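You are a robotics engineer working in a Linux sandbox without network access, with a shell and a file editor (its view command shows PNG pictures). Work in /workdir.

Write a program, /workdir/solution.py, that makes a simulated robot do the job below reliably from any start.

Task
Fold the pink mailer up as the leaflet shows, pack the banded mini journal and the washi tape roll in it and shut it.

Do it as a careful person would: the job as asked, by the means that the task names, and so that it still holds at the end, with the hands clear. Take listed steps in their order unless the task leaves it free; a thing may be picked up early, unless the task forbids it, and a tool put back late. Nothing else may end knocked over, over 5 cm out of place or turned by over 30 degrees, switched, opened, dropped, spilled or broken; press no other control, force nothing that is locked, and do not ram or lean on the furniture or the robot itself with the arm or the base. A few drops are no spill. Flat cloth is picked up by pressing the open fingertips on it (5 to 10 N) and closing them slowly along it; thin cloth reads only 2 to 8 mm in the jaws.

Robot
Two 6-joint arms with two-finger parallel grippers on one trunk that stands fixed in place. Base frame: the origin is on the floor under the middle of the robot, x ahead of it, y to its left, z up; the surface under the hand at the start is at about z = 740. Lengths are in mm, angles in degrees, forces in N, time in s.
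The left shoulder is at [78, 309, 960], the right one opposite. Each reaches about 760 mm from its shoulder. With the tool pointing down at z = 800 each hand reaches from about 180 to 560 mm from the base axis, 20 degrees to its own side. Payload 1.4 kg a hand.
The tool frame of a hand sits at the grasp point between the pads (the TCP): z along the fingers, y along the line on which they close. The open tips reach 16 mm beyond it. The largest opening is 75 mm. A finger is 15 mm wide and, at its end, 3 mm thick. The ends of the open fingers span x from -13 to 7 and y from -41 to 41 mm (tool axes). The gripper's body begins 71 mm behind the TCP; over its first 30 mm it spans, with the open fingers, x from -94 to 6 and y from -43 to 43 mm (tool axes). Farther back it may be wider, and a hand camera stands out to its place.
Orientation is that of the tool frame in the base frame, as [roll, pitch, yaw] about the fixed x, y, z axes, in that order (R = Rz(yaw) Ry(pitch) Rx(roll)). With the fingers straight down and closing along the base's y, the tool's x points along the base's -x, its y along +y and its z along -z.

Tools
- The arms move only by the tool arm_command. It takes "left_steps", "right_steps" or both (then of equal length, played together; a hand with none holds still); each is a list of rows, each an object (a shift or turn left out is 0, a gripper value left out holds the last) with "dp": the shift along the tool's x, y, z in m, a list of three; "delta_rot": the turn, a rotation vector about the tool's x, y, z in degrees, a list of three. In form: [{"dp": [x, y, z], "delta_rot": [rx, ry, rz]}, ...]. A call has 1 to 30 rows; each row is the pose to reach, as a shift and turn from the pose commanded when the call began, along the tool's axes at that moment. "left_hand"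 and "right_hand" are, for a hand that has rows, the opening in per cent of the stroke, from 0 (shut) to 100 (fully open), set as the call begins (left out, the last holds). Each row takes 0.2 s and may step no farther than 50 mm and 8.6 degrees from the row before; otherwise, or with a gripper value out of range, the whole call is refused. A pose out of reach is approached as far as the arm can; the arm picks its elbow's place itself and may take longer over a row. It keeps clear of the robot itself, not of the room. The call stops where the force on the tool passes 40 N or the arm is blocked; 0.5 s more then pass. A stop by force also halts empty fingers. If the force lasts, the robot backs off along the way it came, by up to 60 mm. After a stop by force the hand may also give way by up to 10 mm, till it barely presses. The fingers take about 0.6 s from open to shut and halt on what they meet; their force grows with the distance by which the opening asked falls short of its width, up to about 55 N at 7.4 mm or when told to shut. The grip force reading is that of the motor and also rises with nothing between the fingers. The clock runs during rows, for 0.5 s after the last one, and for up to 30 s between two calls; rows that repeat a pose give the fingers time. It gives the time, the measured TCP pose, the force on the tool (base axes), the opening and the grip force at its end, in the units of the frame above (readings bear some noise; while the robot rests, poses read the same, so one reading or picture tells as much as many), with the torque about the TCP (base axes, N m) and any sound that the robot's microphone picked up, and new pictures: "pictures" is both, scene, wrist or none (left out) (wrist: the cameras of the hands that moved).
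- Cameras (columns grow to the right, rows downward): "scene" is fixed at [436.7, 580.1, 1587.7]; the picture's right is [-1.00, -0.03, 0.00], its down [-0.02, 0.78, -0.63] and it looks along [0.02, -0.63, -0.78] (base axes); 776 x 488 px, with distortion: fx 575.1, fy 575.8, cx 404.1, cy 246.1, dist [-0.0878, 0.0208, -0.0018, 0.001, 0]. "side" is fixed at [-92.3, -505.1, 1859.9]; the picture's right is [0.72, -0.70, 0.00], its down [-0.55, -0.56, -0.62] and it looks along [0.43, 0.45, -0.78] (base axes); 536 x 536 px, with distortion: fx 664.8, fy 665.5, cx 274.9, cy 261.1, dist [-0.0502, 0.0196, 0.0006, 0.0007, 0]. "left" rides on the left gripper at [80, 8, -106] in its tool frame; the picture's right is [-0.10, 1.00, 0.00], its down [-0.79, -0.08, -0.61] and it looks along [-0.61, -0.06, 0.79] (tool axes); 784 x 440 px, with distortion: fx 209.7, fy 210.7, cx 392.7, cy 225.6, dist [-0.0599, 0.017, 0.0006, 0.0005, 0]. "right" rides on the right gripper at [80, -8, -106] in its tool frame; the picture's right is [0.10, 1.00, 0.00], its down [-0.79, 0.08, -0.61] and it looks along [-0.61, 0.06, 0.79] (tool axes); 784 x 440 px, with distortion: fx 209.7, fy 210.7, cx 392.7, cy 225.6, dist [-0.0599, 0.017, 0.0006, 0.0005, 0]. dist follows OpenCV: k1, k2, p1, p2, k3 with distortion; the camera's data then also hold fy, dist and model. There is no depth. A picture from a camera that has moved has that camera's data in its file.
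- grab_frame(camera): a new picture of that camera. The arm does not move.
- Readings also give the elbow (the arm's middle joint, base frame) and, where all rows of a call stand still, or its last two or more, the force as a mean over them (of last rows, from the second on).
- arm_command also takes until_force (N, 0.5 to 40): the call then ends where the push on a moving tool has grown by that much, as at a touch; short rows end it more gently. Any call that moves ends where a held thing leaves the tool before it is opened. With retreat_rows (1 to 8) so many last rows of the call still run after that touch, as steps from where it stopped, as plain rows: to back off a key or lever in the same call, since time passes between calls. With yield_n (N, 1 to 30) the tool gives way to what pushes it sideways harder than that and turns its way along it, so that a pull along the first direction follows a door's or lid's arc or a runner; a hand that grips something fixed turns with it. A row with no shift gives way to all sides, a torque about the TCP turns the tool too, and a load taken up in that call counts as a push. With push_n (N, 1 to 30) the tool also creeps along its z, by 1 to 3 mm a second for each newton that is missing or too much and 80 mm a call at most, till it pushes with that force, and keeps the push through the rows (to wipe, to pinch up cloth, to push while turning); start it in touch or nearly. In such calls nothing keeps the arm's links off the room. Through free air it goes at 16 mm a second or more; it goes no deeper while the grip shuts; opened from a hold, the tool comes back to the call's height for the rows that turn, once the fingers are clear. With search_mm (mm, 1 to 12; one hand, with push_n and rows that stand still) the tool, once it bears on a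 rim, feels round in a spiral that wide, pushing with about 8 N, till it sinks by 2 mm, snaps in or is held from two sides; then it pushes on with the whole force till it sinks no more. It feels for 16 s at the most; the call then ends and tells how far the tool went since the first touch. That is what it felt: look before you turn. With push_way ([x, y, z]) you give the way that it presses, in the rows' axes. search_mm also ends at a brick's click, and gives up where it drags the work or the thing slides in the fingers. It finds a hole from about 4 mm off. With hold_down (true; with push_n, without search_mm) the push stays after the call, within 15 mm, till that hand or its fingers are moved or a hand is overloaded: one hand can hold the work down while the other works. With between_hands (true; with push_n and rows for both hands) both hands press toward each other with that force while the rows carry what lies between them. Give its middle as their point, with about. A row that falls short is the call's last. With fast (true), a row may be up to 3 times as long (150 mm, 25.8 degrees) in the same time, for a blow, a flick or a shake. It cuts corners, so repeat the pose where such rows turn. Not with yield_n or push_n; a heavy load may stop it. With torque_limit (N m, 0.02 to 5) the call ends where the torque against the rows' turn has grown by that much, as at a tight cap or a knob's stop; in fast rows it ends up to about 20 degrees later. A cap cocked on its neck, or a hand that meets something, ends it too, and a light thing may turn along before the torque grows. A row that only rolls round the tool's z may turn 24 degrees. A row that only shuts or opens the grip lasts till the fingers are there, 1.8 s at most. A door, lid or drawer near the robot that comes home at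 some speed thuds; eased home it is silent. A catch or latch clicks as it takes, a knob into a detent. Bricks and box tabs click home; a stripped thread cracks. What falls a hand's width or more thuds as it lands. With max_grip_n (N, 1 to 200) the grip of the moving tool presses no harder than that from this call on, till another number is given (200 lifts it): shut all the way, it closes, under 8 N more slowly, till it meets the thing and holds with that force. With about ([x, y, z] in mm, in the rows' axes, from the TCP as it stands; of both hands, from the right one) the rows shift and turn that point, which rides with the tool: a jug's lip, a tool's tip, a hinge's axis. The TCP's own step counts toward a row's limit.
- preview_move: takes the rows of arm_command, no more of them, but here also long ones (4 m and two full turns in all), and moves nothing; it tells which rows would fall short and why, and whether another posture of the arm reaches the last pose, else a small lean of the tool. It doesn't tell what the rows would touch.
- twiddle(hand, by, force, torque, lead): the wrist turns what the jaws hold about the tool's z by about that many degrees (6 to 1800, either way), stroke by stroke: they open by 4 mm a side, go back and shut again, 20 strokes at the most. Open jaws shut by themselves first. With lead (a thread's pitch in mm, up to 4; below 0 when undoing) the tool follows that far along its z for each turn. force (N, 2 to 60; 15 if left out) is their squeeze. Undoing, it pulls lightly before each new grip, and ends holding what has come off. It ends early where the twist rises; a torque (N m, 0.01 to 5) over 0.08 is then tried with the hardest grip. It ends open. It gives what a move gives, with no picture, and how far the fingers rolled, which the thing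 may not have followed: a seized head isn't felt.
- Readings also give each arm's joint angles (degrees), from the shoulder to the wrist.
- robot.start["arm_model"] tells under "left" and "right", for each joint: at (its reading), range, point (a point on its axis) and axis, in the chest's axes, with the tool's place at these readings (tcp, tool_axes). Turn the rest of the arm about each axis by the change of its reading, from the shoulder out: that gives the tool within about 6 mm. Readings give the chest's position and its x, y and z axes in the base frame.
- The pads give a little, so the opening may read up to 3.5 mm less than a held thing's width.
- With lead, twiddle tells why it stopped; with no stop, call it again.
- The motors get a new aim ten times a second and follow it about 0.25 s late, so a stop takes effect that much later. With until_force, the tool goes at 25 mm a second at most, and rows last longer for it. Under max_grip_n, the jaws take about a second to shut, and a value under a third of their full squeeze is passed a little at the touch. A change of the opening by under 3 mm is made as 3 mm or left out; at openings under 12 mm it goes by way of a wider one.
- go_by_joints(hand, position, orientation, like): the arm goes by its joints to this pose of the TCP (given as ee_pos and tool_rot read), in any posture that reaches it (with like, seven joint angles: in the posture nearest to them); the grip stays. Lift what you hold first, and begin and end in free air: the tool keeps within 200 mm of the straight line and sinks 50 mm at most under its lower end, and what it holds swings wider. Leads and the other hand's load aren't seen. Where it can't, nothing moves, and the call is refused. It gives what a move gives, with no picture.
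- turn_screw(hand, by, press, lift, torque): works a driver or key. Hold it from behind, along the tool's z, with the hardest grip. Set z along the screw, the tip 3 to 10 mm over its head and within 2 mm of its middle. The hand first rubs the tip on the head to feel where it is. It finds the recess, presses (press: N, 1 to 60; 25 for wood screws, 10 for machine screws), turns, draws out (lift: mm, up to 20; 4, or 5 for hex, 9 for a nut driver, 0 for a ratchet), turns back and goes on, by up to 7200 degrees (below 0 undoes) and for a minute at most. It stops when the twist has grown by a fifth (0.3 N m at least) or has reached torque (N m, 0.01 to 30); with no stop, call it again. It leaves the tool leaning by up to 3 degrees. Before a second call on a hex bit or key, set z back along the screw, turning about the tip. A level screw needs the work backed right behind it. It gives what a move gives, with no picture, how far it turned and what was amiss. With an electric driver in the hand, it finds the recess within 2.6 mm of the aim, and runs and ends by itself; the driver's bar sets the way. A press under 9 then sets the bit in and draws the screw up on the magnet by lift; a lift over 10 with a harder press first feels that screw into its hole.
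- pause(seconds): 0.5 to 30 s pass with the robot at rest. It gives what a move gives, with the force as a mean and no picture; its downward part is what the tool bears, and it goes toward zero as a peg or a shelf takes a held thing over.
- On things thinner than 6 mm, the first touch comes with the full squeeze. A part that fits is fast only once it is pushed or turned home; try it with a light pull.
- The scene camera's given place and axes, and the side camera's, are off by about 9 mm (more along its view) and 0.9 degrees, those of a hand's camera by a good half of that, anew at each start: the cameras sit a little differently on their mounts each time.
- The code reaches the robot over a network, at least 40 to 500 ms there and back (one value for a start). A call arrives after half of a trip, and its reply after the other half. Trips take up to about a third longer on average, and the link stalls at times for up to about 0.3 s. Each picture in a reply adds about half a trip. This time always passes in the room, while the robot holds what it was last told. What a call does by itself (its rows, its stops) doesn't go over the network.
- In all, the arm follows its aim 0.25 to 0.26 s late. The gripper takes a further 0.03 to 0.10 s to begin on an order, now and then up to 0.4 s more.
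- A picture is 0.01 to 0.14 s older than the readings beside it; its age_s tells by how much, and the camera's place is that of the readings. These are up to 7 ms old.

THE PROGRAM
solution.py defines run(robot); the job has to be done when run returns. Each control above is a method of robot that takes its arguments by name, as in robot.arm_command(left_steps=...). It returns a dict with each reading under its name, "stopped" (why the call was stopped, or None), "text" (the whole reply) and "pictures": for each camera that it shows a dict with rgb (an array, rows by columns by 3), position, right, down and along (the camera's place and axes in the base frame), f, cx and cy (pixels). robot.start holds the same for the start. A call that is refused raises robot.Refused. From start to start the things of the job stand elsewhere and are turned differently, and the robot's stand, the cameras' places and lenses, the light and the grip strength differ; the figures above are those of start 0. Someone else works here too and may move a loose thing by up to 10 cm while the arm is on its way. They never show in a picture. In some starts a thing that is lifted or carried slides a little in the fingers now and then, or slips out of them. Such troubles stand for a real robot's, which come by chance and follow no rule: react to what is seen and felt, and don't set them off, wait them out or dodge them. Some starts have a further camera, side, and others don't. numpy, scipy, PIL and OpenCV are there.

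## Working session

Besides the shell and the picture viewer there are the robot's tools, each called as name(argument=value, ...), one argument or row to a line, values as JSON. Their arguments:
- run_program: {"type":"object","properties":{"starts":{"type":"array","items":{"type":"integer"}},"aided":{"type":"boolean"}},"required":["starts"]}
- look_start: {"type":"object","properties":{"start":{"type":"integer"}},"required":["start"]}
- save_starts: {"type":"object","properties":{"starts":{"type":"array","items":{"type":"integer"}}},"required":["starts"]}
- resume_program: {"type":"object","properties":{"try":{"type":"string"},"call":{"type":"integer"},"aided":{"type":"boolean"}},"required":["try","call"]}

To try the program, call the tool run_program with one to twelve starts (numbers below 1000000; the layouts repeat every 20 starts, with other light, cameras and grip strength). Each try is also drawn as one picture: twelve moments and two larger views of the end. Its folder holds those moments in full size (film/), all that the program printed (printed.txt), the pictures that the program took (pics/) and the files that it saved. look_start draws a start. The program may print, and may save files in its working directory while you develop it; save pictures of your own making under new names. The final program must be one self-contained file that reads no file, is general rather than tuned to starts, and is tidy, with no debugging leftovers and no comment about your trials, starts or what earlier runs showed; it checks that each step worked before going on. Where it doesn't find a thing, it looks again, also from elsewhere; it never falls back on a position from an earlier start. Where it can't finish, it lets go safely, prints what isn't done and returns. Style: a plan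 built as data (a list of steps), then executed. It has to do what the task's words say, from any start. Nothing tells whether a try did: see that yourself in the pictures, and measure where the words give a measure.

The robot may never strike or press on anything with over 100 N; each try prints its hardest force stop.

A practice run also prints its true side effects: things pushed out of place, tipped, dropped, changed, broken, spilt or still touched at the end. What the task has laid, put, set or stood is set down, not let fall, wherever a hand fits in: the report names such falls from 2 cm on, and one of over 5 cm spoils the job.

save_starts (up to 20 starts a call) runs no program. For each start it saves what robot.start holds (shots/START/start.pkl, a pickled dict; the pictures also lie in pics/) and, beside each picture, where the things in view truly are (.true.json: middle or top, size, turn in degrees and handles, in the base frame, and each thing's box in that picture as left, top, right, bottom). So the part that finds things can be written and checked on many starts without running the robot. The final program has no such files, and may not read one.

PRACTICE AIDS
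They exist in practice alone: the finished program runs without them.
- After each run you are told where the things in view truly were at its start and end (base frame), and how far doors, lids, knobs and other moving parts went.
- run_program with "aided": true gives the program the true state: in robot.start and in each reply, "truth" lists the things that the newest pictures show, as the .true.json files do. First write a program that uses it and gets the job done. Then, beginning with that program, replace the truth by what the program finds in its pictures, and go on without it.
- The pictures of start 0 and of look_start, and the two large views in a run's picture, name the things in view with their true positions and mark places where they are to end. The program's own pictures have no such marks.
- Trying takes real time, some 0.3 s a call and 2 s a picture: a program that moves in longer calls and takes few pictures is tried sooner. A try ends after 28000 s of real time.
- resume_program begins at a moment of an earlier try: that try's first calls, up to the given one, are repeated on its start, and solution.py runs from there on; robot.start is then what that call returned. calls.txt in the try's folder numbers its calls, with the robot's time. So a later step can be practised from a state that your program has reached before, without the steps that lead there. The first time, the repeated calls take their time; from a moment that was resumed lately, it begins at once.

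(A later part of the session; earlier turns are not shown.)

```bash
cd /workdir && ls && wc -l src/*.py && cat mk.sh go.sh && cat src/a_core.py
```

```text
D2.pkl
a2.py
a2b.py
a3.py
box.py
c1.py
c2.py
c3.py
c4.py
c5.py
cal0.pkl
cal13.pkl
common.py
dry.py
e.py
e1.py
e10.py
e11.py
e12.py
e13.py
e14.py
e15.py
e16.py
e17.py
e18.py
e19.py
e2.py
e20.py
e21.py
e22.py
e23.py
e24.py
e25.py
e26.py
e27.py
e28.py
e29.py
e3.py
e30.py
e31.py
e32.py
e33.py
e34.py
e35.py
e36.py
e37.py
e4.py
e5.py
e6.py
e7.py
e8.py
e9.py
err0.pkl
err13.pkl
explib.py
feas.py
feas2.py
g1.py
geo.py
go.sh
guardS.pkl
kin.py
l1.py
l2.py
l3.py
l4.py
l5.py
l6.py
lay.py
layouts.pkl
lib0.py
mk.sh
mont.py
o1.py
o10.py
o11.py
o2.py
o3.py
o4.py
o5.py
o6.py
o7.py
o8.py
o9.py
ol.py
opt.py
pics
plan.py
prof.py
rect.py
runs
s1.py
s10.py
s11.py
s12.py
s13.py
s14.py
s15.py
s16.py
s17.py
s18.py
s19.py
s2.py
s20.py
s21.py
s22.py
s3.py
s4.py
s5.py
s6.py
s7.py
s8.py
s9.py
scan.py
scoopkeys.pkl
shots
solution.py
src
src_ctx12
src_ctx13a
src_ctx7
src_ctx9
start0
t1.py
t2.py
t3.py
t4.py
v
v1.py
vis0.py
vlib.py
w1.py
w2.py
w3.py
w4.py
w5.py
w6.py
xl.py
  377 src/a_core.py
  125 src/b_model.py
   80 src/c2_eyes.py
   71 src/c3_push.py
  309 src/c_vision.py
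  576 src/d_skills.py
   77 src/dev.py
   19 src/old_nick.py
   44 src/old_pry.py
  212 src/old_skills4.py
 1890 total
#!/bin/sh
cd /workdir; cat src/a_core.py src/b_model.py src/c_vision.py src/c2_eyes.py src/d_skills.py src/dev.py $1 > solution.py; python3 -c "import solution"
#!/bin/sh
# go.sh eN.py TRY CALL first [last]
cd /workdir; cat $1 > e.py
if [ "$2" = "-" ]; then st=None; else st="('$2',$3)"; fi
echo "def run(robot): play(robot,STEPS,$st,'$4'${5:+,'$5'})" >> e.py; ./mk.sh e.py
import re
from itertools import product

import cv2
import numpy as np
from scipy.linalg import block_diag, expm
from scipy.spatial import cKDTree
from scipy.spatial.transform import Rotation

TABLE = 740.0
HANDS = ('left', 'right')
SIDE = {'left': -1, 'right': 1}
OTHER = {'left': 'right', 'right': 'left'}


class Trouble(Exception):
    """A step did not go as it should."""


# ---------------------------------------------------------------- frames

def rot(x=0.0, y=0.0, z=0.0):
    """Rigid motion that turns by a rotation vector in degrees."""
    T = np.eye(4)
    T[:3, :3] = cv2.Rodrigues(np.radians([x, y, z]))[0]
    return T


def shift(x=0.0, y=0.0, z=0.0):
    T = np.eye(4)
    T[:3, 3] = x, y, z
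    return T


def turn_of(T):
    return np.degrees(Rotation.from_matrix(T[..., :3, :3]).as_rotvec())


def nudged(T, step):
    """T shifted by step[:3] and turned about its own origin by step[3:], both along the outer axes."""
    return shift(*(T[:3, 3] + step[:3])) @ rot(*step[3:]) @ shift(*-T[:3, 3]) @ T


def gap(A, B):
    """The step that nudges A onto B."""
    return np.r_[B[:3, 3] - A[:3, 3], turn_of(B[:3, :3] @ A[:3, :3].T)]


def apply(T, points):
    return np.asarray(points, float) @ T[:3, :3].T + T[:3, 3]


def on_table(x, y, yaw):
    return shift(x, y, TABLE) @ rot(z=yaw)


def place_of(T):
    return np.array([T[0, 3], T[1, 3], np.degrees(np.arctan2(T[1, 0], T[0, 0]))])


def sin(degrees):
    return np.sin(np.radians(degrees))


def cos(degrees):
    return np.cos(np.radians(degrees))


inv = np.linalg.inv


# ---------------------------------------------------------------- the arms

DOWN = np.diag([-1.0, 1, -1, 1])
JOINT_LOW = np.array([-148, -88, 2, -88, 2, -118.0])
JOINT_HIGH = np.array([173, 118, 175, 88, 178, 118.0])
JOINT_REST = np.array([0, 0, 90, 90, 90, 0.0])
STIFFNESS = np.array([80, 80, 80, 10, 10, 10.0]) * 1000
FLEX = np.array([0.05, 0.05, 0.05, 0.43, 0.6, 0.43]) / 1000
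PIVOTS = np.array([[60, 0, 919.1], [80, 0, 960], [80, 0, 1224], [325, 0, 1284], [325, 0, 1210], [325, 0, 1210]])
TCP_AT_REST = np.array([281, 0, 1043.7])
WRIST = np.array([-44, 0, -166.3])
TIP = np.array([7.0, 0, 16])
BEAM = np.array([[-100, -400, 800], [172, 400, 895]])
STROKE = 75.0


def forward(hand, q):
    """Tool pose at joint angles q, with each joint's pivot and axis."""
    s = -SIDE[hand]
    axes = np.array([[0, 0, -s], [0, 1, 0], [0, 1, 0], [0, 1, 0], [s, 0, 0], [0, 0, s]], float)
    T, pivots, turned = np.eye(4), [], []
    for pivot, axis, angle in zip(PIVOTS + [0, 300 * s, 0], axes, q - JOINT_REST):
        pivots.append(apply(T, pivot))
        turned.append(T[:3, :3] @ axis)
        T = T @ shift(*pivot) @ rot(*axis * angle) @ shift(*-pivot)
    return T @ shift(*TCP_AT_REST + [0, 300 * s, 0]) @ DOWN, np.array(pivots), np.array(turned)


def inverse(hand, T):
    """Joint angles for tool poses T, and the reach that the arm has to spare there."""
    s = -SIDE[hand]
    R = T[..., :3, :3]
    wrist = T[..., :3, 3] + R @ WRIST - [60, 300 * s, 960]
    swing = np.arctan2(wrist[..., 1], wrist[..., 0])
    c, n = np.cos(swing)[..., None], np.sin(swing)[..., None]
    Q = R @ DOWN[:3, :3]
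    out, across = c * Q[..., 0, :] + n * Q[..., 1, :], c * Q[..., 1, :] - n * Q[..., 0, :]
    pitch = np.arctan2(out[..., 2], Q[..., 2, 2])
    x = np.hypot(wrist[..., 0], wrist[..., 1]) - 20 + 74 * np.sin(pitch)
    z = wrist[..., 2] + 74 * np.cos(pitch)
    upper, fore, span = 264, np.hypot(245, 60), np.hypot(x, z)
    bend = np.arccos(np.clip((span ** 2 - upper ** 2 - fore ** 2) / (2 * upper * fore), -1, 1))
    shoulder = np.arctan2(x, z) - np.arctan2(fore * np.sin(bend), upper + fore * np.cos(bend))
    elbow = bend + np.arctan2(60, 245)
    q = [-s * swing, shoulder, elbow, pitch - shoulder - elbow + np.pi,
         np.pi / 2 - s * np.arcsin(np.clip(across[..., 2], -1, 1)), s * np.arctan2(across[..., 0], across[..., 1])]
    return np.degrees(np.stack(q, -1)), upper + fore - span


def joint_torques(hand, q, push):
    """The torques in N mm with which the joints exert the wrench push, and those that the arm's weight puts on them."""
    T, pivots, axes = forward(hand, q)
    weights = ((12, pivots[1:3].mean(0), 2), (8.3, pivots[2:4].mean(0), 3), (8, pivots[4], 4), (6, apply(T, [-44, 0, -90]), 6))
    moments = sum(np.cross(at - pivots, [0, 0, -weight]) * (np.arange(6) < joints)[:, None] for weight, at, joints in weights)
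    return np.sum(axes * (np.cross(T[:3, 3] - pivots, push[:3]) + push[3:]), 1), np.sum(axes * moments, 1)


def hand_shape(width):
    """The gripper, its camera and the wrist as balls (x, y, z, radius) in the tool frame."""
    balls = []
    for z, back, thick in ((14, -2, 3), (7, -11, 4), (0, -20, 5), (-11, -35, 8), (-22, -50, 12), (-33, -98, 15), (-48, -98, 20)):
        r = thick / 2
        for x in np.linspace(back + r, 7 - r, 2 + int((7 - back) / 12)):
            balls += [(x, s * (width / 2 + r), z - r + 2, r) for s in (-1, 1)]
    balls += [(x, y, -86, 16) for x in np.linspace(-80, -8, 4) for y in np.linspace(-29, 29, 4)]
    balls += [(x, 0, -120, 8) for x in (5, 20, 35, 50, 65)]
    return np.array(balls + [(86, 0, -118, 19), (-44, 0, -125, 34), (-44, 0, -166, 42)])


BULK = hand_shape(STROKE)[-24:]


def arm_shape(hand, q, width):
    T, pivots, axes = forward(hand, q)
    balls = hand_shape(width)
    balls[:, :3] = apply(T, balls[:, :3])
    motor = [np.r_[pivots[4] + axes[4] * -SIDE[hand] * k, 36] for k in (35, 65)]
    forearm = [np.r_[pivots[3] + (pivots[2] - pivots[3]) * k, 40] for k in np.linspace(0, 1, 6)]
    return np.vstack([balls, motor, forearm])


def off_block(points, block):
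    return np.linalg.norm(np.maximum(0, np.maximum(block[0] - points, points - block[1])), axis=-1)


def bulk(poses):
    """The balls of the gripper's body, the camera and the wrist at these poses: their places and radii."""
    return np.einsum('...ij,kj->...ki', poses[..., :3, :3], BULK[:, :3]) + poses[..., None, :3, 3], BULK[:, 3]


def leeways(hand, poses):
    """How easily an arm takes each of these poses, in degrees or the like; below zero it can't."""
    poses = np.asarray(poses)
    (q, spare), (points, radii) = inverse(hand, poses), bulk(poses)
    return np.min([(q - JOINT_LOW).min(-1), (JOINT_HIGH - q).min(-1), spare / 2, (off_block(points, BEAM) - radii).min(-1) / 3], 0)


def leeway(hand, poses):
    return leeways(hand, poses).min()


class Arm:
    """What is known of one arm: its calibration, its last command and its last readings."""

    def __init__(self, hand, reply):
        self.hand = hand
        self.calibrate(np.zeros(18))
        self.lag = np.zeros(6)
        self.read(reply)
        self.forget()
        self.command[:3, :3] = DOWN[:3, :3]

    def calibrate(self, errors):
        """errors: of the arm's foot, of its joints' zeros and of its camera's mount, six of each."""
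        foot = shift(*PIVOTS[0] - [0, 300 * SIDE[self.hand], 0])
        self.errors, self.zero = errors, errors[6:12]
        self.foot, self.mount = nudged(foot, errors[:6]) @ inv(foot), nudged(np.eye(4), errors[12:])

    def read(self, reply):
        self.reading = shift(*reply[self.hand + '_ee_pos'])
        self.reading[:3, :3] = Rotation.from_euler('xyz', reply[self.hand + '_tool_rot'], degrees=True).as_matrix()
        self.q = inverse(self.hand, self.reading)[0]
        self.width = reply[self.hand + '_width']
        self.force = np.array(reply[self.hand + '_contact_force'])

    def forget(self):
        """Take the place where the arm stands as its command."""
        self.push = np.zeros(6)
        self.command, self.aim = self.reading.copy(), self.pose

    def bend(self, q, push):
        exerted, weight = joint_torques(self.hand, q, push)
        return self.zero + FLEX * (weight - exerted)

    def place(self, q, push=np.zeros(6)):
        """Where the tool truly is when the joints read q."""
        return self.foot @ forward(self.hand, q + self.bend(q, push))[0]

    def joints(self, T, push=np.zeros(6)):
        """What the joints read when the tool truly is at T."""
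        q = inverse(self.hand, inv(self.foot) @ T)[0]
        return q - self.bend(q, push)

    @property
    def pose(self):
        return self.place(self.q, self.push)

    def pushed(self, force):
        """The waypoint where the tool is aimed, with force added to its push."""
        return self.aim, self.push + pushing(self.aim, force)[1]

    def order(self, aim, push):
        """The command under which the soft joints hold the tool at aim while it exerts the wrench push."""
        q = self.joints(aim, push)
        q = q + np.degrees(joint_torques(self.hand, q, push)[0] / STIFFNESS) + self.lag
        return forward(self.hand, np.clip(q, JOINT_LOW, JOINT_HIGH))[0]


def pushing(T, force, at=TIP):
    """A waypoint where the tool exerts force (base axes) at its point at."""
    force = np.asarray(force, float)
    return T, np.r_[force, np.cross(T[:3, :3] @ at, force)]


class Rig:
    """Moves the two arms in true base coordinates."""

    def __init__(self, robot):
        self.robot = robot
        self.reply = robot.start
        self.clicks = 0
        self.arms = {hand: Arm(hand, robot.start) for hand in HANDS}

    def __getitem__(self, hand):
        return self.arms[hand]

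    def take(self, reply):
        self.reply = reply
        self.clicks += sum(line.count('click') for line in reply['text'].splitlines() if line.startswith('heard'))
        for arm in self.arms.values():
            arm.read(reply)

    def wait(self, seconds):
        self.take(self.robot.pause(seconds=seconds))

    def rows(self, paths, speed, spin):
        """Cut the paths, which have equally many waypoints, into rows (command, aim, push) that keep time."""
        rows = {hand: [(self[hand].command, self[hand].aim, self[hand].push)] for hand in paths}
        for points in zip(*paths.values()):
            legs, count = {}, 1
            for hand, point in zip(paths, points):
                command, aim, push = rows[hand][-1]
                goal, wrench = point if isinstance(point, tuple) else (point, np.zeros(6))
                step, pace = gap(aim, goal), gap(command, self[hand].order(goal, wrench))
                count = max(np.linalg.norm(step[:3]) / (0.2 * speed), np.linalg.norm(step[3:]) / (0.2 * spin),
                            np.linalg.norm(pace[:3]) / min(40, 8 + 0.2 * speed), np.linalg.norm(pace[3:]) / 7, count)
                legs[hand] = aim, step, push, wrench, gap(self[hand].order(aim, push), command)
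            for k in np.linspace(0, 1, int(np.ceil(count)) + 1)[1:]:
                for hand, (aim, step, push, wrench, slack) in legs.items():
                    T, w = nudged(aim, step * k), push + (wrench - push) * k
                    rows[hand].append((nudged(self[hand].order(T, w), slack * (1 - k)), T, w))
        return {hand: part[1:] for hand, part in rows.items()}

    def move(self, paths, speed=100, spin=30, dwell=0, width=None, **options):
        """Follow waypoints {hand: [pose or pushing(...)]} in straight lines; True if nothing stopped the arms."""
        longest = max(map(len, paths.values()))
        rows = self.rows({hand: path + path[-1:] * (longest - len(path)) for hand, path in paths.items()}, speed, spin)
        count = max(map(len, rows.values()))
        for hand, part in rows.items():
            rows[hand] = part + part[-1:] * dwell
            if width is not None:
                options[hand + '_hand'] = float(np.clip(width / STROKE * 100, 0, 100))
        for first in range(0, count + dwell, 30):
            for hand, part in rows.items():
                steps = [inv(self[hand].command) @ row[0] for row in part[first:first + 30]]
                options[hand + '_steps'] = [{'dp': (D[:3, 3] / 1000).tolist(), 'delta_rot': turn_of(D).tolist()} for D in steps]
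            self.take(self.robot.arm_command(**options))
            for hand, part in rows.items():
                self[hand].command, self[hand].aim, self[hand].push = part[first:first + 30][-1]
            why = self.reply['stopped']
            if why or 'out of reach' in self.reply['text']:
                self.recover(rows)
                if why and 'left the tool' in why:
                    done = min(first + int(re.search(r'row (\d+)', why + ' row 1').group(1)), count + dwell) - 1
                    return self.move({hand: [row[1:] for row in part[done:]] for hand, part in rows.items()}, speed, spin)
                return False
        return True

    def recover(self, moved):
        """After a stop all commands lapse: a hand that stood pressing presses again."""
        lapsed = [arm for arm in self.arms.values() if self.reply['stopped'] or arm.hand in moved]
        pressing = {arm.hand: [(arm.aim, arm.push)] for arm in lapsed if arm.hand not in moved and arm.push.any()}
        for arm in lapsed:
            arm.forget()
        if pressing:
            reply = self.reply
            self.move(pressing, speed=60)
            self.reply = reply

    def learn_lag(self, hand, gain=0.8):
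        arm = self[hand]
        miss = arm.joints(arm.aim, arm.push) - arm.q
        arm.lag = np.clip(arm.lag + gain * miss, -5, 5)
        return np.linalg.norm(apply(arm.pose, TIP) - apply(arm.aim, TIP))

    def settle(self, hand, within=1.5):
        """In free air, bring the fingertips to where they are aimed."""
        for _ in range(3):
            if self.learn_lag(hand) < within:
                break
            self.move({hand: [self[hand].aim]})

    def clearance(self, hand, path, things):
        """At each of the joint angles in path, the room that the arm has from things, the table, the beam and the other arm."""
        other = self[OTHER[hand]]
        far, room = arm_shape(other.hand, inverse(other.hand, other.pose)[0], other.width), []
        for q in path:
            balls = arm_shape(hand, q, self[hand].width)
            at, radius = balls[:, :3], balls[:, 3]
            between = np.linalg.norm(at[:, None] - far[:, :3], axis=2) - far[:, 3] - 15
            room.append(np.min([things(at), at[:, 2] - TABLE - 5, off_block(at, BEAM), between.min(1)] - radius, 1))
        return np.array(room)

    def route(self, hand, goal, things):
        """Joint angles along a way to goal that keeps clear, or at least as clear as its ends are."""
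        start, out = self[hand].aim, -SIDE[hand]
        ends = [inverse(hand, T)[0] for T in (start, goal)]
        first, last = self.clearance(hand, ends, things) - 2

        def detours(T):
            moves = [(0, 0, 0), (0, 0, 35), -45 * T[:3, 2], (0, 50 * out, 35), (0, 0, 80), (0, 90 * out, 60), (30, 0, 140),
                     (-50, 60 * out, 120), (20, 140 * out, 120), (0, 60 * out, 220)]
            return [(np.abs(m).sum(), inverse(hand, shift(*m) @ T)[0]) for m in moves if not any(m) or leeway(hand, [shift(*m) @ T]) > 0]

        best = None
        for (_, a), (_, b) in sorted(product(detours(start), detours(goal)), key=lambda pair: pair[0][0] + pair[1][0]):
            knots = ends[0], a, b, ends[1]
            path = [q for p, r in zip(knots, knots[1:]) for q in np.linspace(p, r, 1 + int(np.ceil(np.abs(r - p).max() / 3)))[1:]]
            path = path or ends[1:]
            gone = np.cumsum(np.abs(np.diff([ends[0]] + path, axis=0)).max(1))[:, None]
            wanted = np.minimum(18, np.minimum(first + gone / 2, last + (gone[-1] - gone) / 2))
            lack = (wanted - self.clearance(hand, path, things)).max()
            if best is None or lack < best[0]:
                best = lack, path
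            if lack <= 0:
                break
        (best[0] > 0 or min(*first, *last) < 0) and print('  route lack %.0f' % best[0], first + 2, last + 2)  #dev
        return best[1]

    def travel(self, goals, things, width=None):
        """Take the hands through free air to the poses {hand: pose}; things gives the room round points."""
        paths = {}
        for hand, goal in goals.items():
            if leeway(hand, [goal]) < -4:
                raise Trouble('the %s hand cannot reach its place' % hand)
            path = [forward(hand, q)[0] for q in self.route(hand, goal, things)]
            paths[hand], last = [], self[hand].aim
            for T, following in zip(path, path[1:] + [None]):
                step = None if following is None else gap(last, following)
                if step is None or np.linalg.norm(step[:3]) > 38 or np.linalg.norm(step[3:]) > 7:
                    paths[hand].append(T)
                    last = T
        if not self.move(paths, speed=200, spin=36, width=width):
            raise Trouble('an arm was stopped on its way')
        for hand in goals:
            self.learn_lag(hand)
```

```bash
cd /workdir && cat src/b_model.py src/c_vision.py
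```

```text
# ---------------------------------------------------------------- the mailer
# Its frame: origin in the middle of the floor, x to the right, y toward the lid.
# A panel's frame: x along its crease, y away from it, z out of its inner face.

CARD = 3.0


def crease(x, y, heading):
    return shift(x, y) @ rot(z=heading - 90)


def mirrored(half):
    return half + [(-x, y) for x, y in half[::-1]]


def panel_table():
    """name: (parent, crease in the parent's frame, outline)"""
    ear = [(3.5, 0), (3.5, 45), (6.5, 48), (39.5, 48), (54.5, 22), (56, 0)]
    wing = [(3.5, 0), (6.5, 13), (16.5, 28), (32.5, 41), (45.5, 49.5), (75.5, 49.5), (92.5, 0)]
    table = {
        'floor': (None, shift(z=CARD / 2), mirrored([(88.3, -51.5), (88.3, 51.5)])),
        'front': ('floor', crease(0, -51.5, -90), mirrored([(85, 0), (85, 57.5), (10, 57.5), (7, 50.5), (2, 47.7)])),
        'back': ('floor', crease(0, 51.5, 90), mirrored([(85, 0), (85, 58)])),
        'lid': ('back', crease(0, 58, 90), mirrored([(77, 0), (77, 100)])),
        'flap': ('lid', crease(0, 100, 90), mirrored([(73, 0), (73, 31.5), (70.3, 41.5), (63, 48.8), (53, 51.5)]))}
    for side, s in SIDE.items():
        out = 90 - 90 * s
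        table.update({
            side + ' front ear': ('front', crease(-85 * s, 0, 180 - out), [(s * x, y) for x, y in ear]),
            side + ' back ear': ('back', crease(85 * s, 0, out), [(-s * x, y) for x, y in ear]),
            side + ' wing': ('lid', crease(77 * s, 0, out), [(-s * x, y) for x, y in wing]),
            side + ' outer': ('floor', crease(88.3 * s, 0, out), mirrored([(53, 0), (53, 57.9)])),
            side + ' top': (side + ' outer', crease(0, 57.9, 90), mirrored([(49, 0), (49, 6.9)])),
            side + ' inner': (side + ' top', crease(0, 6.9, 90), mirrored([(49, 0), (45.5, 56.9), (8.5, 56.9), (8.5, 59.9)]))})
    return table


PANELS = panel_table()
CREASES = [name for name in PANELS if name != 'floor']


def dots_on(outline, step=7):
    outline = np.array(outline, np.float32)
    grid = np.mgrid[-90:91:step, -52:101:step].reshape(2, -1).T
    inside = [p for p in grid if cv2.pointPolygonTest(outline, (float(p[0]), float(p[1])), False) > 0]
    rim = [p for a, b in zip(outline, np.roll(outline, 1, 0)) for p in np.linspace(a, b, 2 + int(np.linalg.norm(b - a) / step))]
    dots = np.array(inside + rim)
    return np.c_[dots, np.zeros(len(dots))]


CORNERS = {name: np.c_[outline, np.zeros(len(outline))] for name, (_, _, outline) in PANELS.items()}
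DOTS = {name: dots_on(outline) for name, (_, _, outline) in PANELS.items()}


class Mailer:
    """Where the mailer lies and how far each crease is folded."""

    def __init__(self, frame, angles=None):
        self.frame = frame
        self.angles = dict(angles or dict.fromkeys(CREASES, 0.0))

    def folded(self, changes):
        return Mailer(self.frame, {**self.angles, **changes})

    def placed(self, x, y, yaw, pitch=0, roll=0, lift=0):
        """The same mailer at a stance: its lowest corner is lift above the table."""
        box = Mailer(rot(z=yaw) @ rot(y=roll) @ rot(x=pitch), self.angles)
        box.frame = shift(x, y, TABLE + CARD / 2 + lift - box.corners()[:, 2].min()) @ box.frame
        return box

    def stance(self):
        pitch, roll, yaw = Rotation.from_matrix(self.frame[:3, :3]).as_euler('xyz', degrees=True)
        return np.array([*self.frame[:2, 3], yaw, pitch, roll, self.corners()[:, 2].min() - TABLE - CARD / 2])

    def toward(self, other, share):
        angles = {name: angle + share * (other.angles[name] - angle) for name, angle in self.angles.items()}
        return Mailer(self.frame, angles).placed(*self.stance() + share * (other.stance() - self.stance()))

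    def hinge(self, name):
        """The frame that a panel would have with its own crease flat."""
        parent, place, _ = PANELS[name]
        return (self.frame if parent is None else self.panel(parent)) @ place

    def panel(self, name):
        return self.hinge(name) @ rot(x=self.angles.get(name, 0))

    def panels(self):
        frames = {None: self.frame}
        for name, (parent, place, _) in PANELS.items():
            frames[name] = frames[parent] @ place @ rot(x=self.angles.get(name, 0))
        return frames

    def dots(self, table=DOTS):
        frames = self.panels()
        return np.vstack([apply(frames[name], table[name]) for name in PANELS])

    def corners(self):
        return self.dots(CORNERS)


def upright(angle, lean, camera):
    """Tool turn in a crease's frame: the fingers lie in the plane at angle about the crease, the wrist
    leans toward the camera's side by lean, and that side is +x or -x."""
    T = np.eye(4)
    T[:3, 2] = -camera * sin(lean), -cos(lean), 0
    T[:3, 0] = camera * cos(lean), -sin(lean), 0
    T[:3, 1] = np.cross(T[:3, 2], T[:3, 0])
    return rot(x=angle) @ T


def leaning(hand, heading, lean, spin=0):
    """Tool turn in the mailer's frame: the wrist leans to the front (heading 0) or to the hand's own side (90);
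    the camera is on that side, turned further by spin."""
    return rot(z=heading * SIDE[hand]) @ rot(x=lean) @ rot(z=90 + spin * SIDE[hand]) @ DOWN


def tip_at(point, turn, across=0.0):
    """Tool pose with a fingertip, across off the tool's middle, at point."""
    return shift(*point) @ turn @ shift(*-(TIP + [0, across, 0]))


def polar(along, radius, angle):
    return np.array([along, radius * cos(angle), radius * sin(angle)])


# ---------------------------------------------------------------- seeing the mailer

NAMES = list(PANELS)
FACE = 1.5
GRID = np.array([100, 60])
PINK, BRIGHT, BLUE = range(3)
TONES = np.float32([[0.6, -1, 0.4], [1 / 3, 1 / 3, 1 / 3], [-1, 0, 1]]).T


def panel_masks():
    masks = np.zeros((len(NAMES), 170, 201), np.uint8)
    for mask, name in zip(masks, NAMES):
        cv2.fillPoly(mask, [np.round((CORNERS[name][:, :2] + GRID) * 16).astype(np.int32)], 1, shift=4)
    return masks > 0


def rim_samples(step=5.0):
    """Points along each panel's outline: panel, place, outward direction, and the crease that lies there or -1."""
    flat, rows = Mailer(np.eye(4)).panels(), []
    for k, name in enumerate(NAMES):
        outline = CORNERS[name][:, :2]
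        sense = np.sign(cv2.contourArea(outline.astype(np.float32), True))
        kin = [(other, other) for other in CREASES if PANELS[other][0] == name] + [(PANELS[name][0], name)] * (k > 0)
        for a, b in zip(outline, np.roll(outline, -1, 0)):
            length = np.linalg.norm(b - a)
            out = sense * np.array([b[1] - a[1], a[0] - b[0], 0]) / length
            for share in (np.arange(int(length / step) - 1) + 1) / max(1, int(length / step)):
                point, fold = np.r_[a + (b - a) * share, 0], -1
                for other, owner in kin:
                    beyond = apply(inv(flat[other]) @ flat[name], point + 0.5 * out)[:2]
                    if cv2.pointPolygonTest(CORNERS[other][:, :2].astype(np.float32), tuple(map(float, beyond)), False) > 0:
                        fold = NAMES.index(owner)
                rows.append((k, point, out, fold))
    return [np.array(column) for column in zip(*rows)]


def lineage():
    """[panel, crease] is True where the panel turns with that crease."""
    table = np.eye(len(NAMES), dtype=bool)
    for k, name in enumerate(NAMES[1:], 1):
        table[k] |= table[NAMES.index(PANELS[name][0])]
    return table[:, 1:]


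MASKS, CARRIED = panel_masks(), lineage()
RIM_PANEL, RIM_POINT, RIM_OUT, RIM_FOLD = rim_samples()


def unit(v):
    return v / np.linalg.norm(v, axis=-1, keepdims=True)


def given_pose(picture):
    T = shift(*picture['position'])
    T[:3, :3] = Rotation.from_matrix(np.array([picture[axis] for axis in ('right', 'down', 'along')]).T).as_matrix()
    return T


class View:
    """A picture, where it was taken from and how surely (a covariance), and the balls of the robot that hide things."""

    def __init__(self, picture, pose, doubt, balls):
        self.picture, self.pose, self.doubt, self.balls = picture, pose, doubt, balls
        logs = cv2.GaussianBlur(np.log(picture['rgb'].astype(np.float32) + 8), (0, 0), 0.7)
        self.tones, self.size = logs @ TONES, np.array(logs.shape[1::-1])
        table = np.mgrid[250:500:12, -350:450:12, TABLE:TABLE + 1].reshape(3, -1).T
        table = self.sample(self.project(table[self.shows(table)])[None])[0] if self.shows(table).sum() > 60 else self.tones[::8, ::8].reshape(-1, 3)
        table = table[table[:, BRIGHT] > np.percentile(table[:, BRIGHT], 80) - 0.5]
        self.tones -= np.median(table[table[:, PINK] < np.percentile(table[:, PINK], 15) + 0.08], 0)

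    def project(self, points):
        local = (points - self.pose[:3, 3]) @ self.pose[:3, :3]
        x, y = np.moveaxis(local[..., :2] / np.maximum(local[..., 2:], 1), -1, 0)
        (k1, k2, p1, p2, k3), r, p = self.picture['dist'], np.minimum(x * x + y * y, 7), self.picture
        grow = 1 + r * (k1 + r * (k2 + r * k3))
        return np.stack([p['f'] * (x * grow + 2 * p1 * x * y + p2 * (r + 2 * x * x)) + p['cx'],
                         p['fy'] * (y * grow + p1 * (r + 2 * y * y) + 2 * p2 * x * y) + p['cy']], -1)

    def sample(self, pixels):
        return cv2.remap(self.tones, pixels.astype(np.float32), None, cv2.INTER_LINEAR, borderMode=cv2.BORDER_REPLICATE)

    def shows(self, points):
        """Which points lie in the picture and are not behind the robot."""
        pixels, rays, middles = self.project(points), points - self.pose[:3, 3], self.balls[:, :3] - self.pose[:3, 3]
        along = unit(rays) @ middles.T
        near = np.sum(middles ** 2, 1) - along ** 2 < self.balls[:, 3] ** 2
        blocked = near & (along > 0) & (along < np.linalg.norm(rays, axis=1)[:, None] + 15)
        return (pixels > 5).all(1) & (pixels < self.size - 6).all(1) & (rays @ self.pose[:3, 2] > 25) & ~blocked.any(1)

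    def cast(self, frames, points):
        """How far before each point [panel, point] the line of sight meets a panel; -inf where it doesn't."""
        origin = np.einsum('kji,kj->ki', frames[:, :3, :3], self.pose[:3, 3] - frames[:, :3, 3])[:, None]
        rays = points - self.pose[:3, 3]
        local = rays @ frames[:, :3, :3]
        share = (FACE * np.sign(origin[..., 2]) - origin[..., 2]) / (local[..., 2] + 1e-9)
        cell = np.clip(origin[..., :2] + local[..., :2] * share[..., None] + GRID + 0.5, 0, [200, 169]).astype(int)
        met = MASKS[np.arange(len(frames))[:, None], cell[..., 1], cell[..., 0]] & (share > 0)
        return np.where(met, (1 - share) * np.linalg.norm(rays, axis=1), -np.inf)

    def edges(self, box):
        """The edges that the mailer should show: rim samples, their places, pixels and normals, and which are its outline."""
        frames = frames_of(box)
        R, origin = frames[RIM_PANEL, :3, :3], frames[RIM_PANEL, :3, 3]
        side = np.sign(np.sum((self.pose[:3, 3] - origin) * R[..., 2], 1))
        bend = np.array([0] + [box.angles[name] for name in CREASES] + [0])[RIM_FOLD] * side
        local = RIM_POINT - RIM_OUT * FACE * np.tan(np.radians(np.clip(bend, 0, 130) / 2))[:, None]
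        points = origin + np.einsum('nij,nj->ni', R, local) + R[..., 2] * (FACE * side)[:, None]
        sight = points - self.pose[:3, 3]
        facing = -side * np.sum(unit(sight) * R[..., 2], 1)
        index = np.flatnonzero((facing > 0.15) & ((RIM_FOLD < 0) | (np.abs(bend) > 25)))
        index = index[self.shows(points[index])]
        points, sight, R = points[index], sight[index], R[index]
        out = np.einsum('nij,nj->ni', R, RIM_OUT[index])
        along = np.cross(out, R[..., 2])
        across = unit(np.cross(along, sight))
        across *= np.sign(np.sum(across * out, 1))[:, None] * np.linalg.norm(sight, axis=1)[:, None] / self.picture['f']
        inside, outside = (self.cast(frames, points + across * k) for k in (-2, 3))
        own = RIM_PANEL[index], np.arange(len(index))
        hidden = inside.max(0) > inside[own] + 0.5
        outside[own] = -np.inf
        behind = outside.argmax(0)
        backed = np.isfinite(outside.max(0))
        level = np.abs(np.sum(frames[behind, :3, 2] * R[..., 2], 1)) > 0.93
        covered = (outside.max(0) > 4) & (RIM_FOLD[index] < 0)
        keep = ~hidden & ~covered & ~(backed & level & (outside.max(0) > -12))
        pixels = self.project(points)
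        normals = unit(self.project(points + along) - pixels) @ [[0, 1], [-1, 0]]
        normals *= np.sign(np.sum(normals * (self.project(points + across) - pixels), 1))[:, None]
        return index[keep], points[keep], pixels[keep], normals[keep], ~backed[keep]

    def match(self, pixels, normals, outline, reach):
        """Search across each edge for the picture's own: how far out it lies, and how clear it is."""
        if not len(pixels):
            return np.zeros(0), np.zeros(0)
        steps = np.arange(-reach - 2.5, reach + 2.6, 0.5)
        across = pixels[:, None] + steps[:, None] * normals[:, None]
        aside = (normals @ [[0, 1.5], [-1.5, 0]])[:, None]
        tones = sum(self.sample(across + k * aside) for k in (-1, 0, 1)) / 3
        fall, offsets = tones[:, 2:-8] - tones[:, 8:-2], steps[5:-5]
        pink = pinkness(tones[:, :-10])
        clear = np.where(outline[:, None], fall[..., PINK] / 0.2, (np.abs(fall[..., BRIGHT]) + fall[..., PINK]) / 0.3) * pink
        rows, best = np.arange(len(pixels)), np.argmax(np.tanh(clear) * (1 - 0.5 * (offsets / reach) ** 2), 1)
        for _ in range(3):
            best = np.clip(best + np.argmax([clear[rows, np.clip(best + k, 0, len(offsets) - 1)] for k in (-1, 0, 1)], 0) - 1, 1, len(offsets) - 2)
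        a, b, c = (clear[rows, best + k] for k in (-1, 0, 1))
        peak = offsets[best] + np.clip(0.25 * (a - c) / np.minimum(a - 2 * b + c, -1e-6), -0.5, 0.5)
        return peak, np.clip((b - 0.25) / 0.4, 0, 1)

    def support(self, box):
        """How many points of the mailer's outline should be seen, and how many of them are."""
        _, _, pixels, normals, outline = self.edges(box)
        offsets, clear = self.match(pixels[outline], normals[outline], outline[outline], 4)
        return np.array([outline.sum(), np.sum((clear > 0.3) & (np.abs(offsets) < 2))])


def ramp(values, none, full):
    return np.clip((values - none) / (full - none), 0, 1)


def pinkness(tones):
    return ramp(tones[..., PINK], 0.06, 0.18)


def rosy(tones):
    return ramp(tones[..., PINK], 0.02, 0.13) * ramp(tones[..., BLUE], 0.1, -0.05)


def tinted(tones):
    return ramp(tones[..., PINK], 0.02, 0.1)


def table_top(tones):
    return np.maximum(pinkness(tones), ramp(tones[..., BRIGHT], -0.9, -0.6) * ramp(tones[..., BLUE], -0.45, -0.25))


def sky_blue(tones):
    return ramp(tones[..., BLUE], 0.15, 0.3) * ramp(tones[..., PINK], 0.06, 0.02) * ramp(tones[..., BRIGHT], -1.2, -0.9)


def navy(tones):
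    return ramp(tones[..., BRIGHT], -0.35, -0.65) * ramp(np.abs(tones[..., PINK] - 0.11), 0.1, 0.06) * ramp(tones[..., BLUE], -0.1, 0.05)


def evidence(views, likeness, grid, screen=None):
    """How the views vote on a colour at a grid of points. What lies in line with the mailer screen is passed over."""
    votes, points = 0, grid.reshape(-1, 3)
    for view in views:
        shown = view.shows(points)
        if screen is not None:
            shown &= np.isinf(view.cast(frames_of(screen), points).max(0))
        votes = votes + (2 * likeness(view.sample(view.project(grid))) - 1) * shown.reshape(grid.shape[:2])
    return votes


def scan(views, likeness, parts, middle, span, cell, yaws, screen=None):
    """Search the table round middle for a thing. Its parts are (sign, dots): dots that have its colour, or that lack it.
    Gives how well the views, each adding up to 1, bear out the weakest part at the best place, and that place."""
    dots = np.vstack([part for _, part in parts])
    rim, count = int(np.hypot(*dots[:, :2].T).max() / cell) + 1, int(span / cell)
    steps = np.arange(-count - rim, count + rim + 1) * cell
    grid = np.stack(np.meshgrid(middle[0] + steps, middle[1] + steps, [TABLE], indexing='ij'), -1)[:, :, 0]
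    maps = {height: evidence(views, likeness, grid + (0, 0, height), screen) for height in set(dots[:, 2])}

    def agreement(part, yaw):
        cells = np.round(apply(rot(z=yaw), part)[:, :2] / cell).astype(int) + rim
        return sum(maps[height][i:i + 2 * count + 1, k:k + 2 * count + 1] for (i, k), height in zip(cells, part[:, 2])) / len(part)

    found = []
    for yaw in yaws:
        scores = np.array([sign * agreement(part, yaw) for sign, part in parts])
        score = (2 * scores.min(0) + scores.mean(0)) / 3
        i, k = np.unravel_index(score.argmax(), score.shape)
        found.append((score[i, k], (*grid[i + rim, k + rim, :2], yaw)))
    return max(found)


def ring(radius, x=0, y=0):
    return np.array([(x + radius * cos(a), y + radius * sin(a), 0) for a in np.linspace(0, 360, 4 + int(radius), endpoint=False)])


def line(*corners):
    return np.array([(*p, 0) for a, b in zip(corners, corners[1:]) for p in np.linspace(a, b, 10)])


def oblong(x, y):
    return line((-x, -y), (x, -y), (x, y), (-x, y), (-x, -y))


class Pattern:
    """How a thing's top looks, and how finely it has to be sought."""

    def __init__(self, likeness, parts, yaws, cell):
        self.likeness, self.parts, self.yaws, self.cell = likeness, parts, yaws, cell

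    def seek(self, views, height, middle, span, screen=None):
        """How clearly the views show it at this height, and its frame on the table."""
        parts = [(sign, part + (0, 0, height)) for sign, part in self.parts]
        _, place = scan(views, self.likeness, parts, middle, span, self.cell, self.yaws, screen)
        score, place = scan(views, self.likeness, parts, place, 3 * self.cell, 0.4 * self.cell, place[2] + np.arange(-6, 7, 1.5), screen)
        return score, on_table(*place)


def on_leaflet(xs, ys):
    return np.array([(x, y * cos(LEAFLET_SLOPE), y * sin(LEAFLET_SLOPE)) for x in xs for y in ys])


LEAFLET_SLOPE = 59
PATTERNS = {
    'leaflet': Pattern(tinted, [(1, on_leaflet((-172, -135, -98, -38, 0, 38, 87, 183), (36, 62))), (1, on_leaflet((-150, -120, -15, 15, 120, 150), (135,))),
                                (-1, on_leaflet((-195, -75, -60, 62, 205), (36, 62, 135))), (-1, on_leaflet(range(-180, 181, 30), (4, 94)))], range(0, 360, 4), 8),
    'board': Pattern(navy, [(1, oblong(46, 86)), (1, oblong(41, 80)), (-1, oblong(55, 95))], range(0, 180, 5), 4),
    'tape': Pattern(sky_blue, [(1, ring(18.3)), (-1, ring(9)), (-1, ring(27))], [0], 2),
    'journal': Pattern(rosy, [(1, line((18.3, -33), (18.3, 33))), (1, ring(6, 2, 4.5)), (-1, line((-20, -30), (-20, 30))),
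                                  (-1, line((-15, 24), (11, 24), (11, 33))), (-1, line((-15, -18), (11, -18), (11, -33)))], range(0, 360, 8), 2.5)}


def flat_doubt(distance, angle):
    """The doubt of a mailer that lies on the table and whose creases are known."""
    return np.r_[distance, distance, 1e-3, 1e-3, 1e-3, angle, [1e-3] * len(CREASES)]


def find(box, views):
    """The mailer, folded as it is, wherever it stands on the table."""
    dots = Mailer(np.eye(4), box.angles).dots()[::9]
    dots[:, 2] = np.round(dots[:, 2] / 30) * 30
    return box.placed(*scan(views, pinkness, [(1, dots)], (350, 130), 300, 8, range(-180, 180, 5))[1])


def frames_of(box):
    frames = box.panels()
    return np.array([frames[name] for name in NAMES])


def fit(box, views, doubt, reaches=(16, 8, 4, 3)):
    """Move the mailer, its creases and the cameras onto the edges in the pictures.
    doubt is how far the mailer's six freedoms and its creases may be off. Gives the mailer and the covariance."""
    count = len(doubt)
    prior = inv(block_diag(np.diag(np.square(doubt)), *[view.doubt for view in views]))
    x, given, starts = np.zeros(len(prior)), box, [view.pose for view in views]
    for reach in reaches:
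        seen = []
        for view in views:
            index, points, pixels, normals, outline = view.edges(box)
            offsets, clear = view.match(pixels, normals, outline, reach)
            frames = frames_of(box)[RIM_PANEL[index]]
            local = np.einsum('nji,nj->ni', frames[:, :3, :3], points - frames[:, :3, 3])
            seen.append((RIM_PANEL[index], local, pixels + offsets[:, None] * normals, normals, clear * np.where(outline, 1, 0.35)))
        for scale in np.array([0.6, 0.35, 0.2]) * reach + 0.3:
            frames, A, b = frames_of(box), prior.copy(), -prior @ x
            for k, (view, (panel, local, found, normals, weight)) in enumerate(zip(views, seen)):
                points = np.einsum('nij,nj->ni', frames[panel, :3, :3], local) + frames[panel, :3, 3]
                pixels = view.project(points)
                miss = np.sum((found - pixels) * normals, 1)
                pull = np.sum((view.project(points + 0.1 * np.eye(3)[:, None]) - pixels) * normals, 2).T * 10
                J = np.zeros((len(miss), len(x)))
                J[:, :6] = np.c_[pull, np.radians(np.cross(points - box.frame[:3, 3], pull))]
                levers = np.cross(points[:, None] - frames[1:, :3, 3], pull[:, None])
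                J[:, 6:count] = np.radians(np.sum(levers * frames[1:, :3, 0], 2)) * CARRIED[panel]
                J[:, count + 6 * k:][:, :6] = -np.c_[pull, np.radians(np.cross(points - view.pose[:3, 3], pull))]
                weight = weight / (1 + (miss / scale) ** 2) ** 2 / max(2.0, reach / 2) ** 2
                A += J.T @ (J * weight[:, None])
                b += J.T @ (weight * miss)
            x = x + np.linalg.solve(A, b)
            box = Mailer(nudged(given.frame, x[:6]), {name: given.angles[name] + d for name, d in zip(CREASES, x[6:])})
            for view, start, step in zip(views, starts, x[count:].reshape(-1, 6)):
                view.pose = nudged(start, step)
    return box, inv(A)
```

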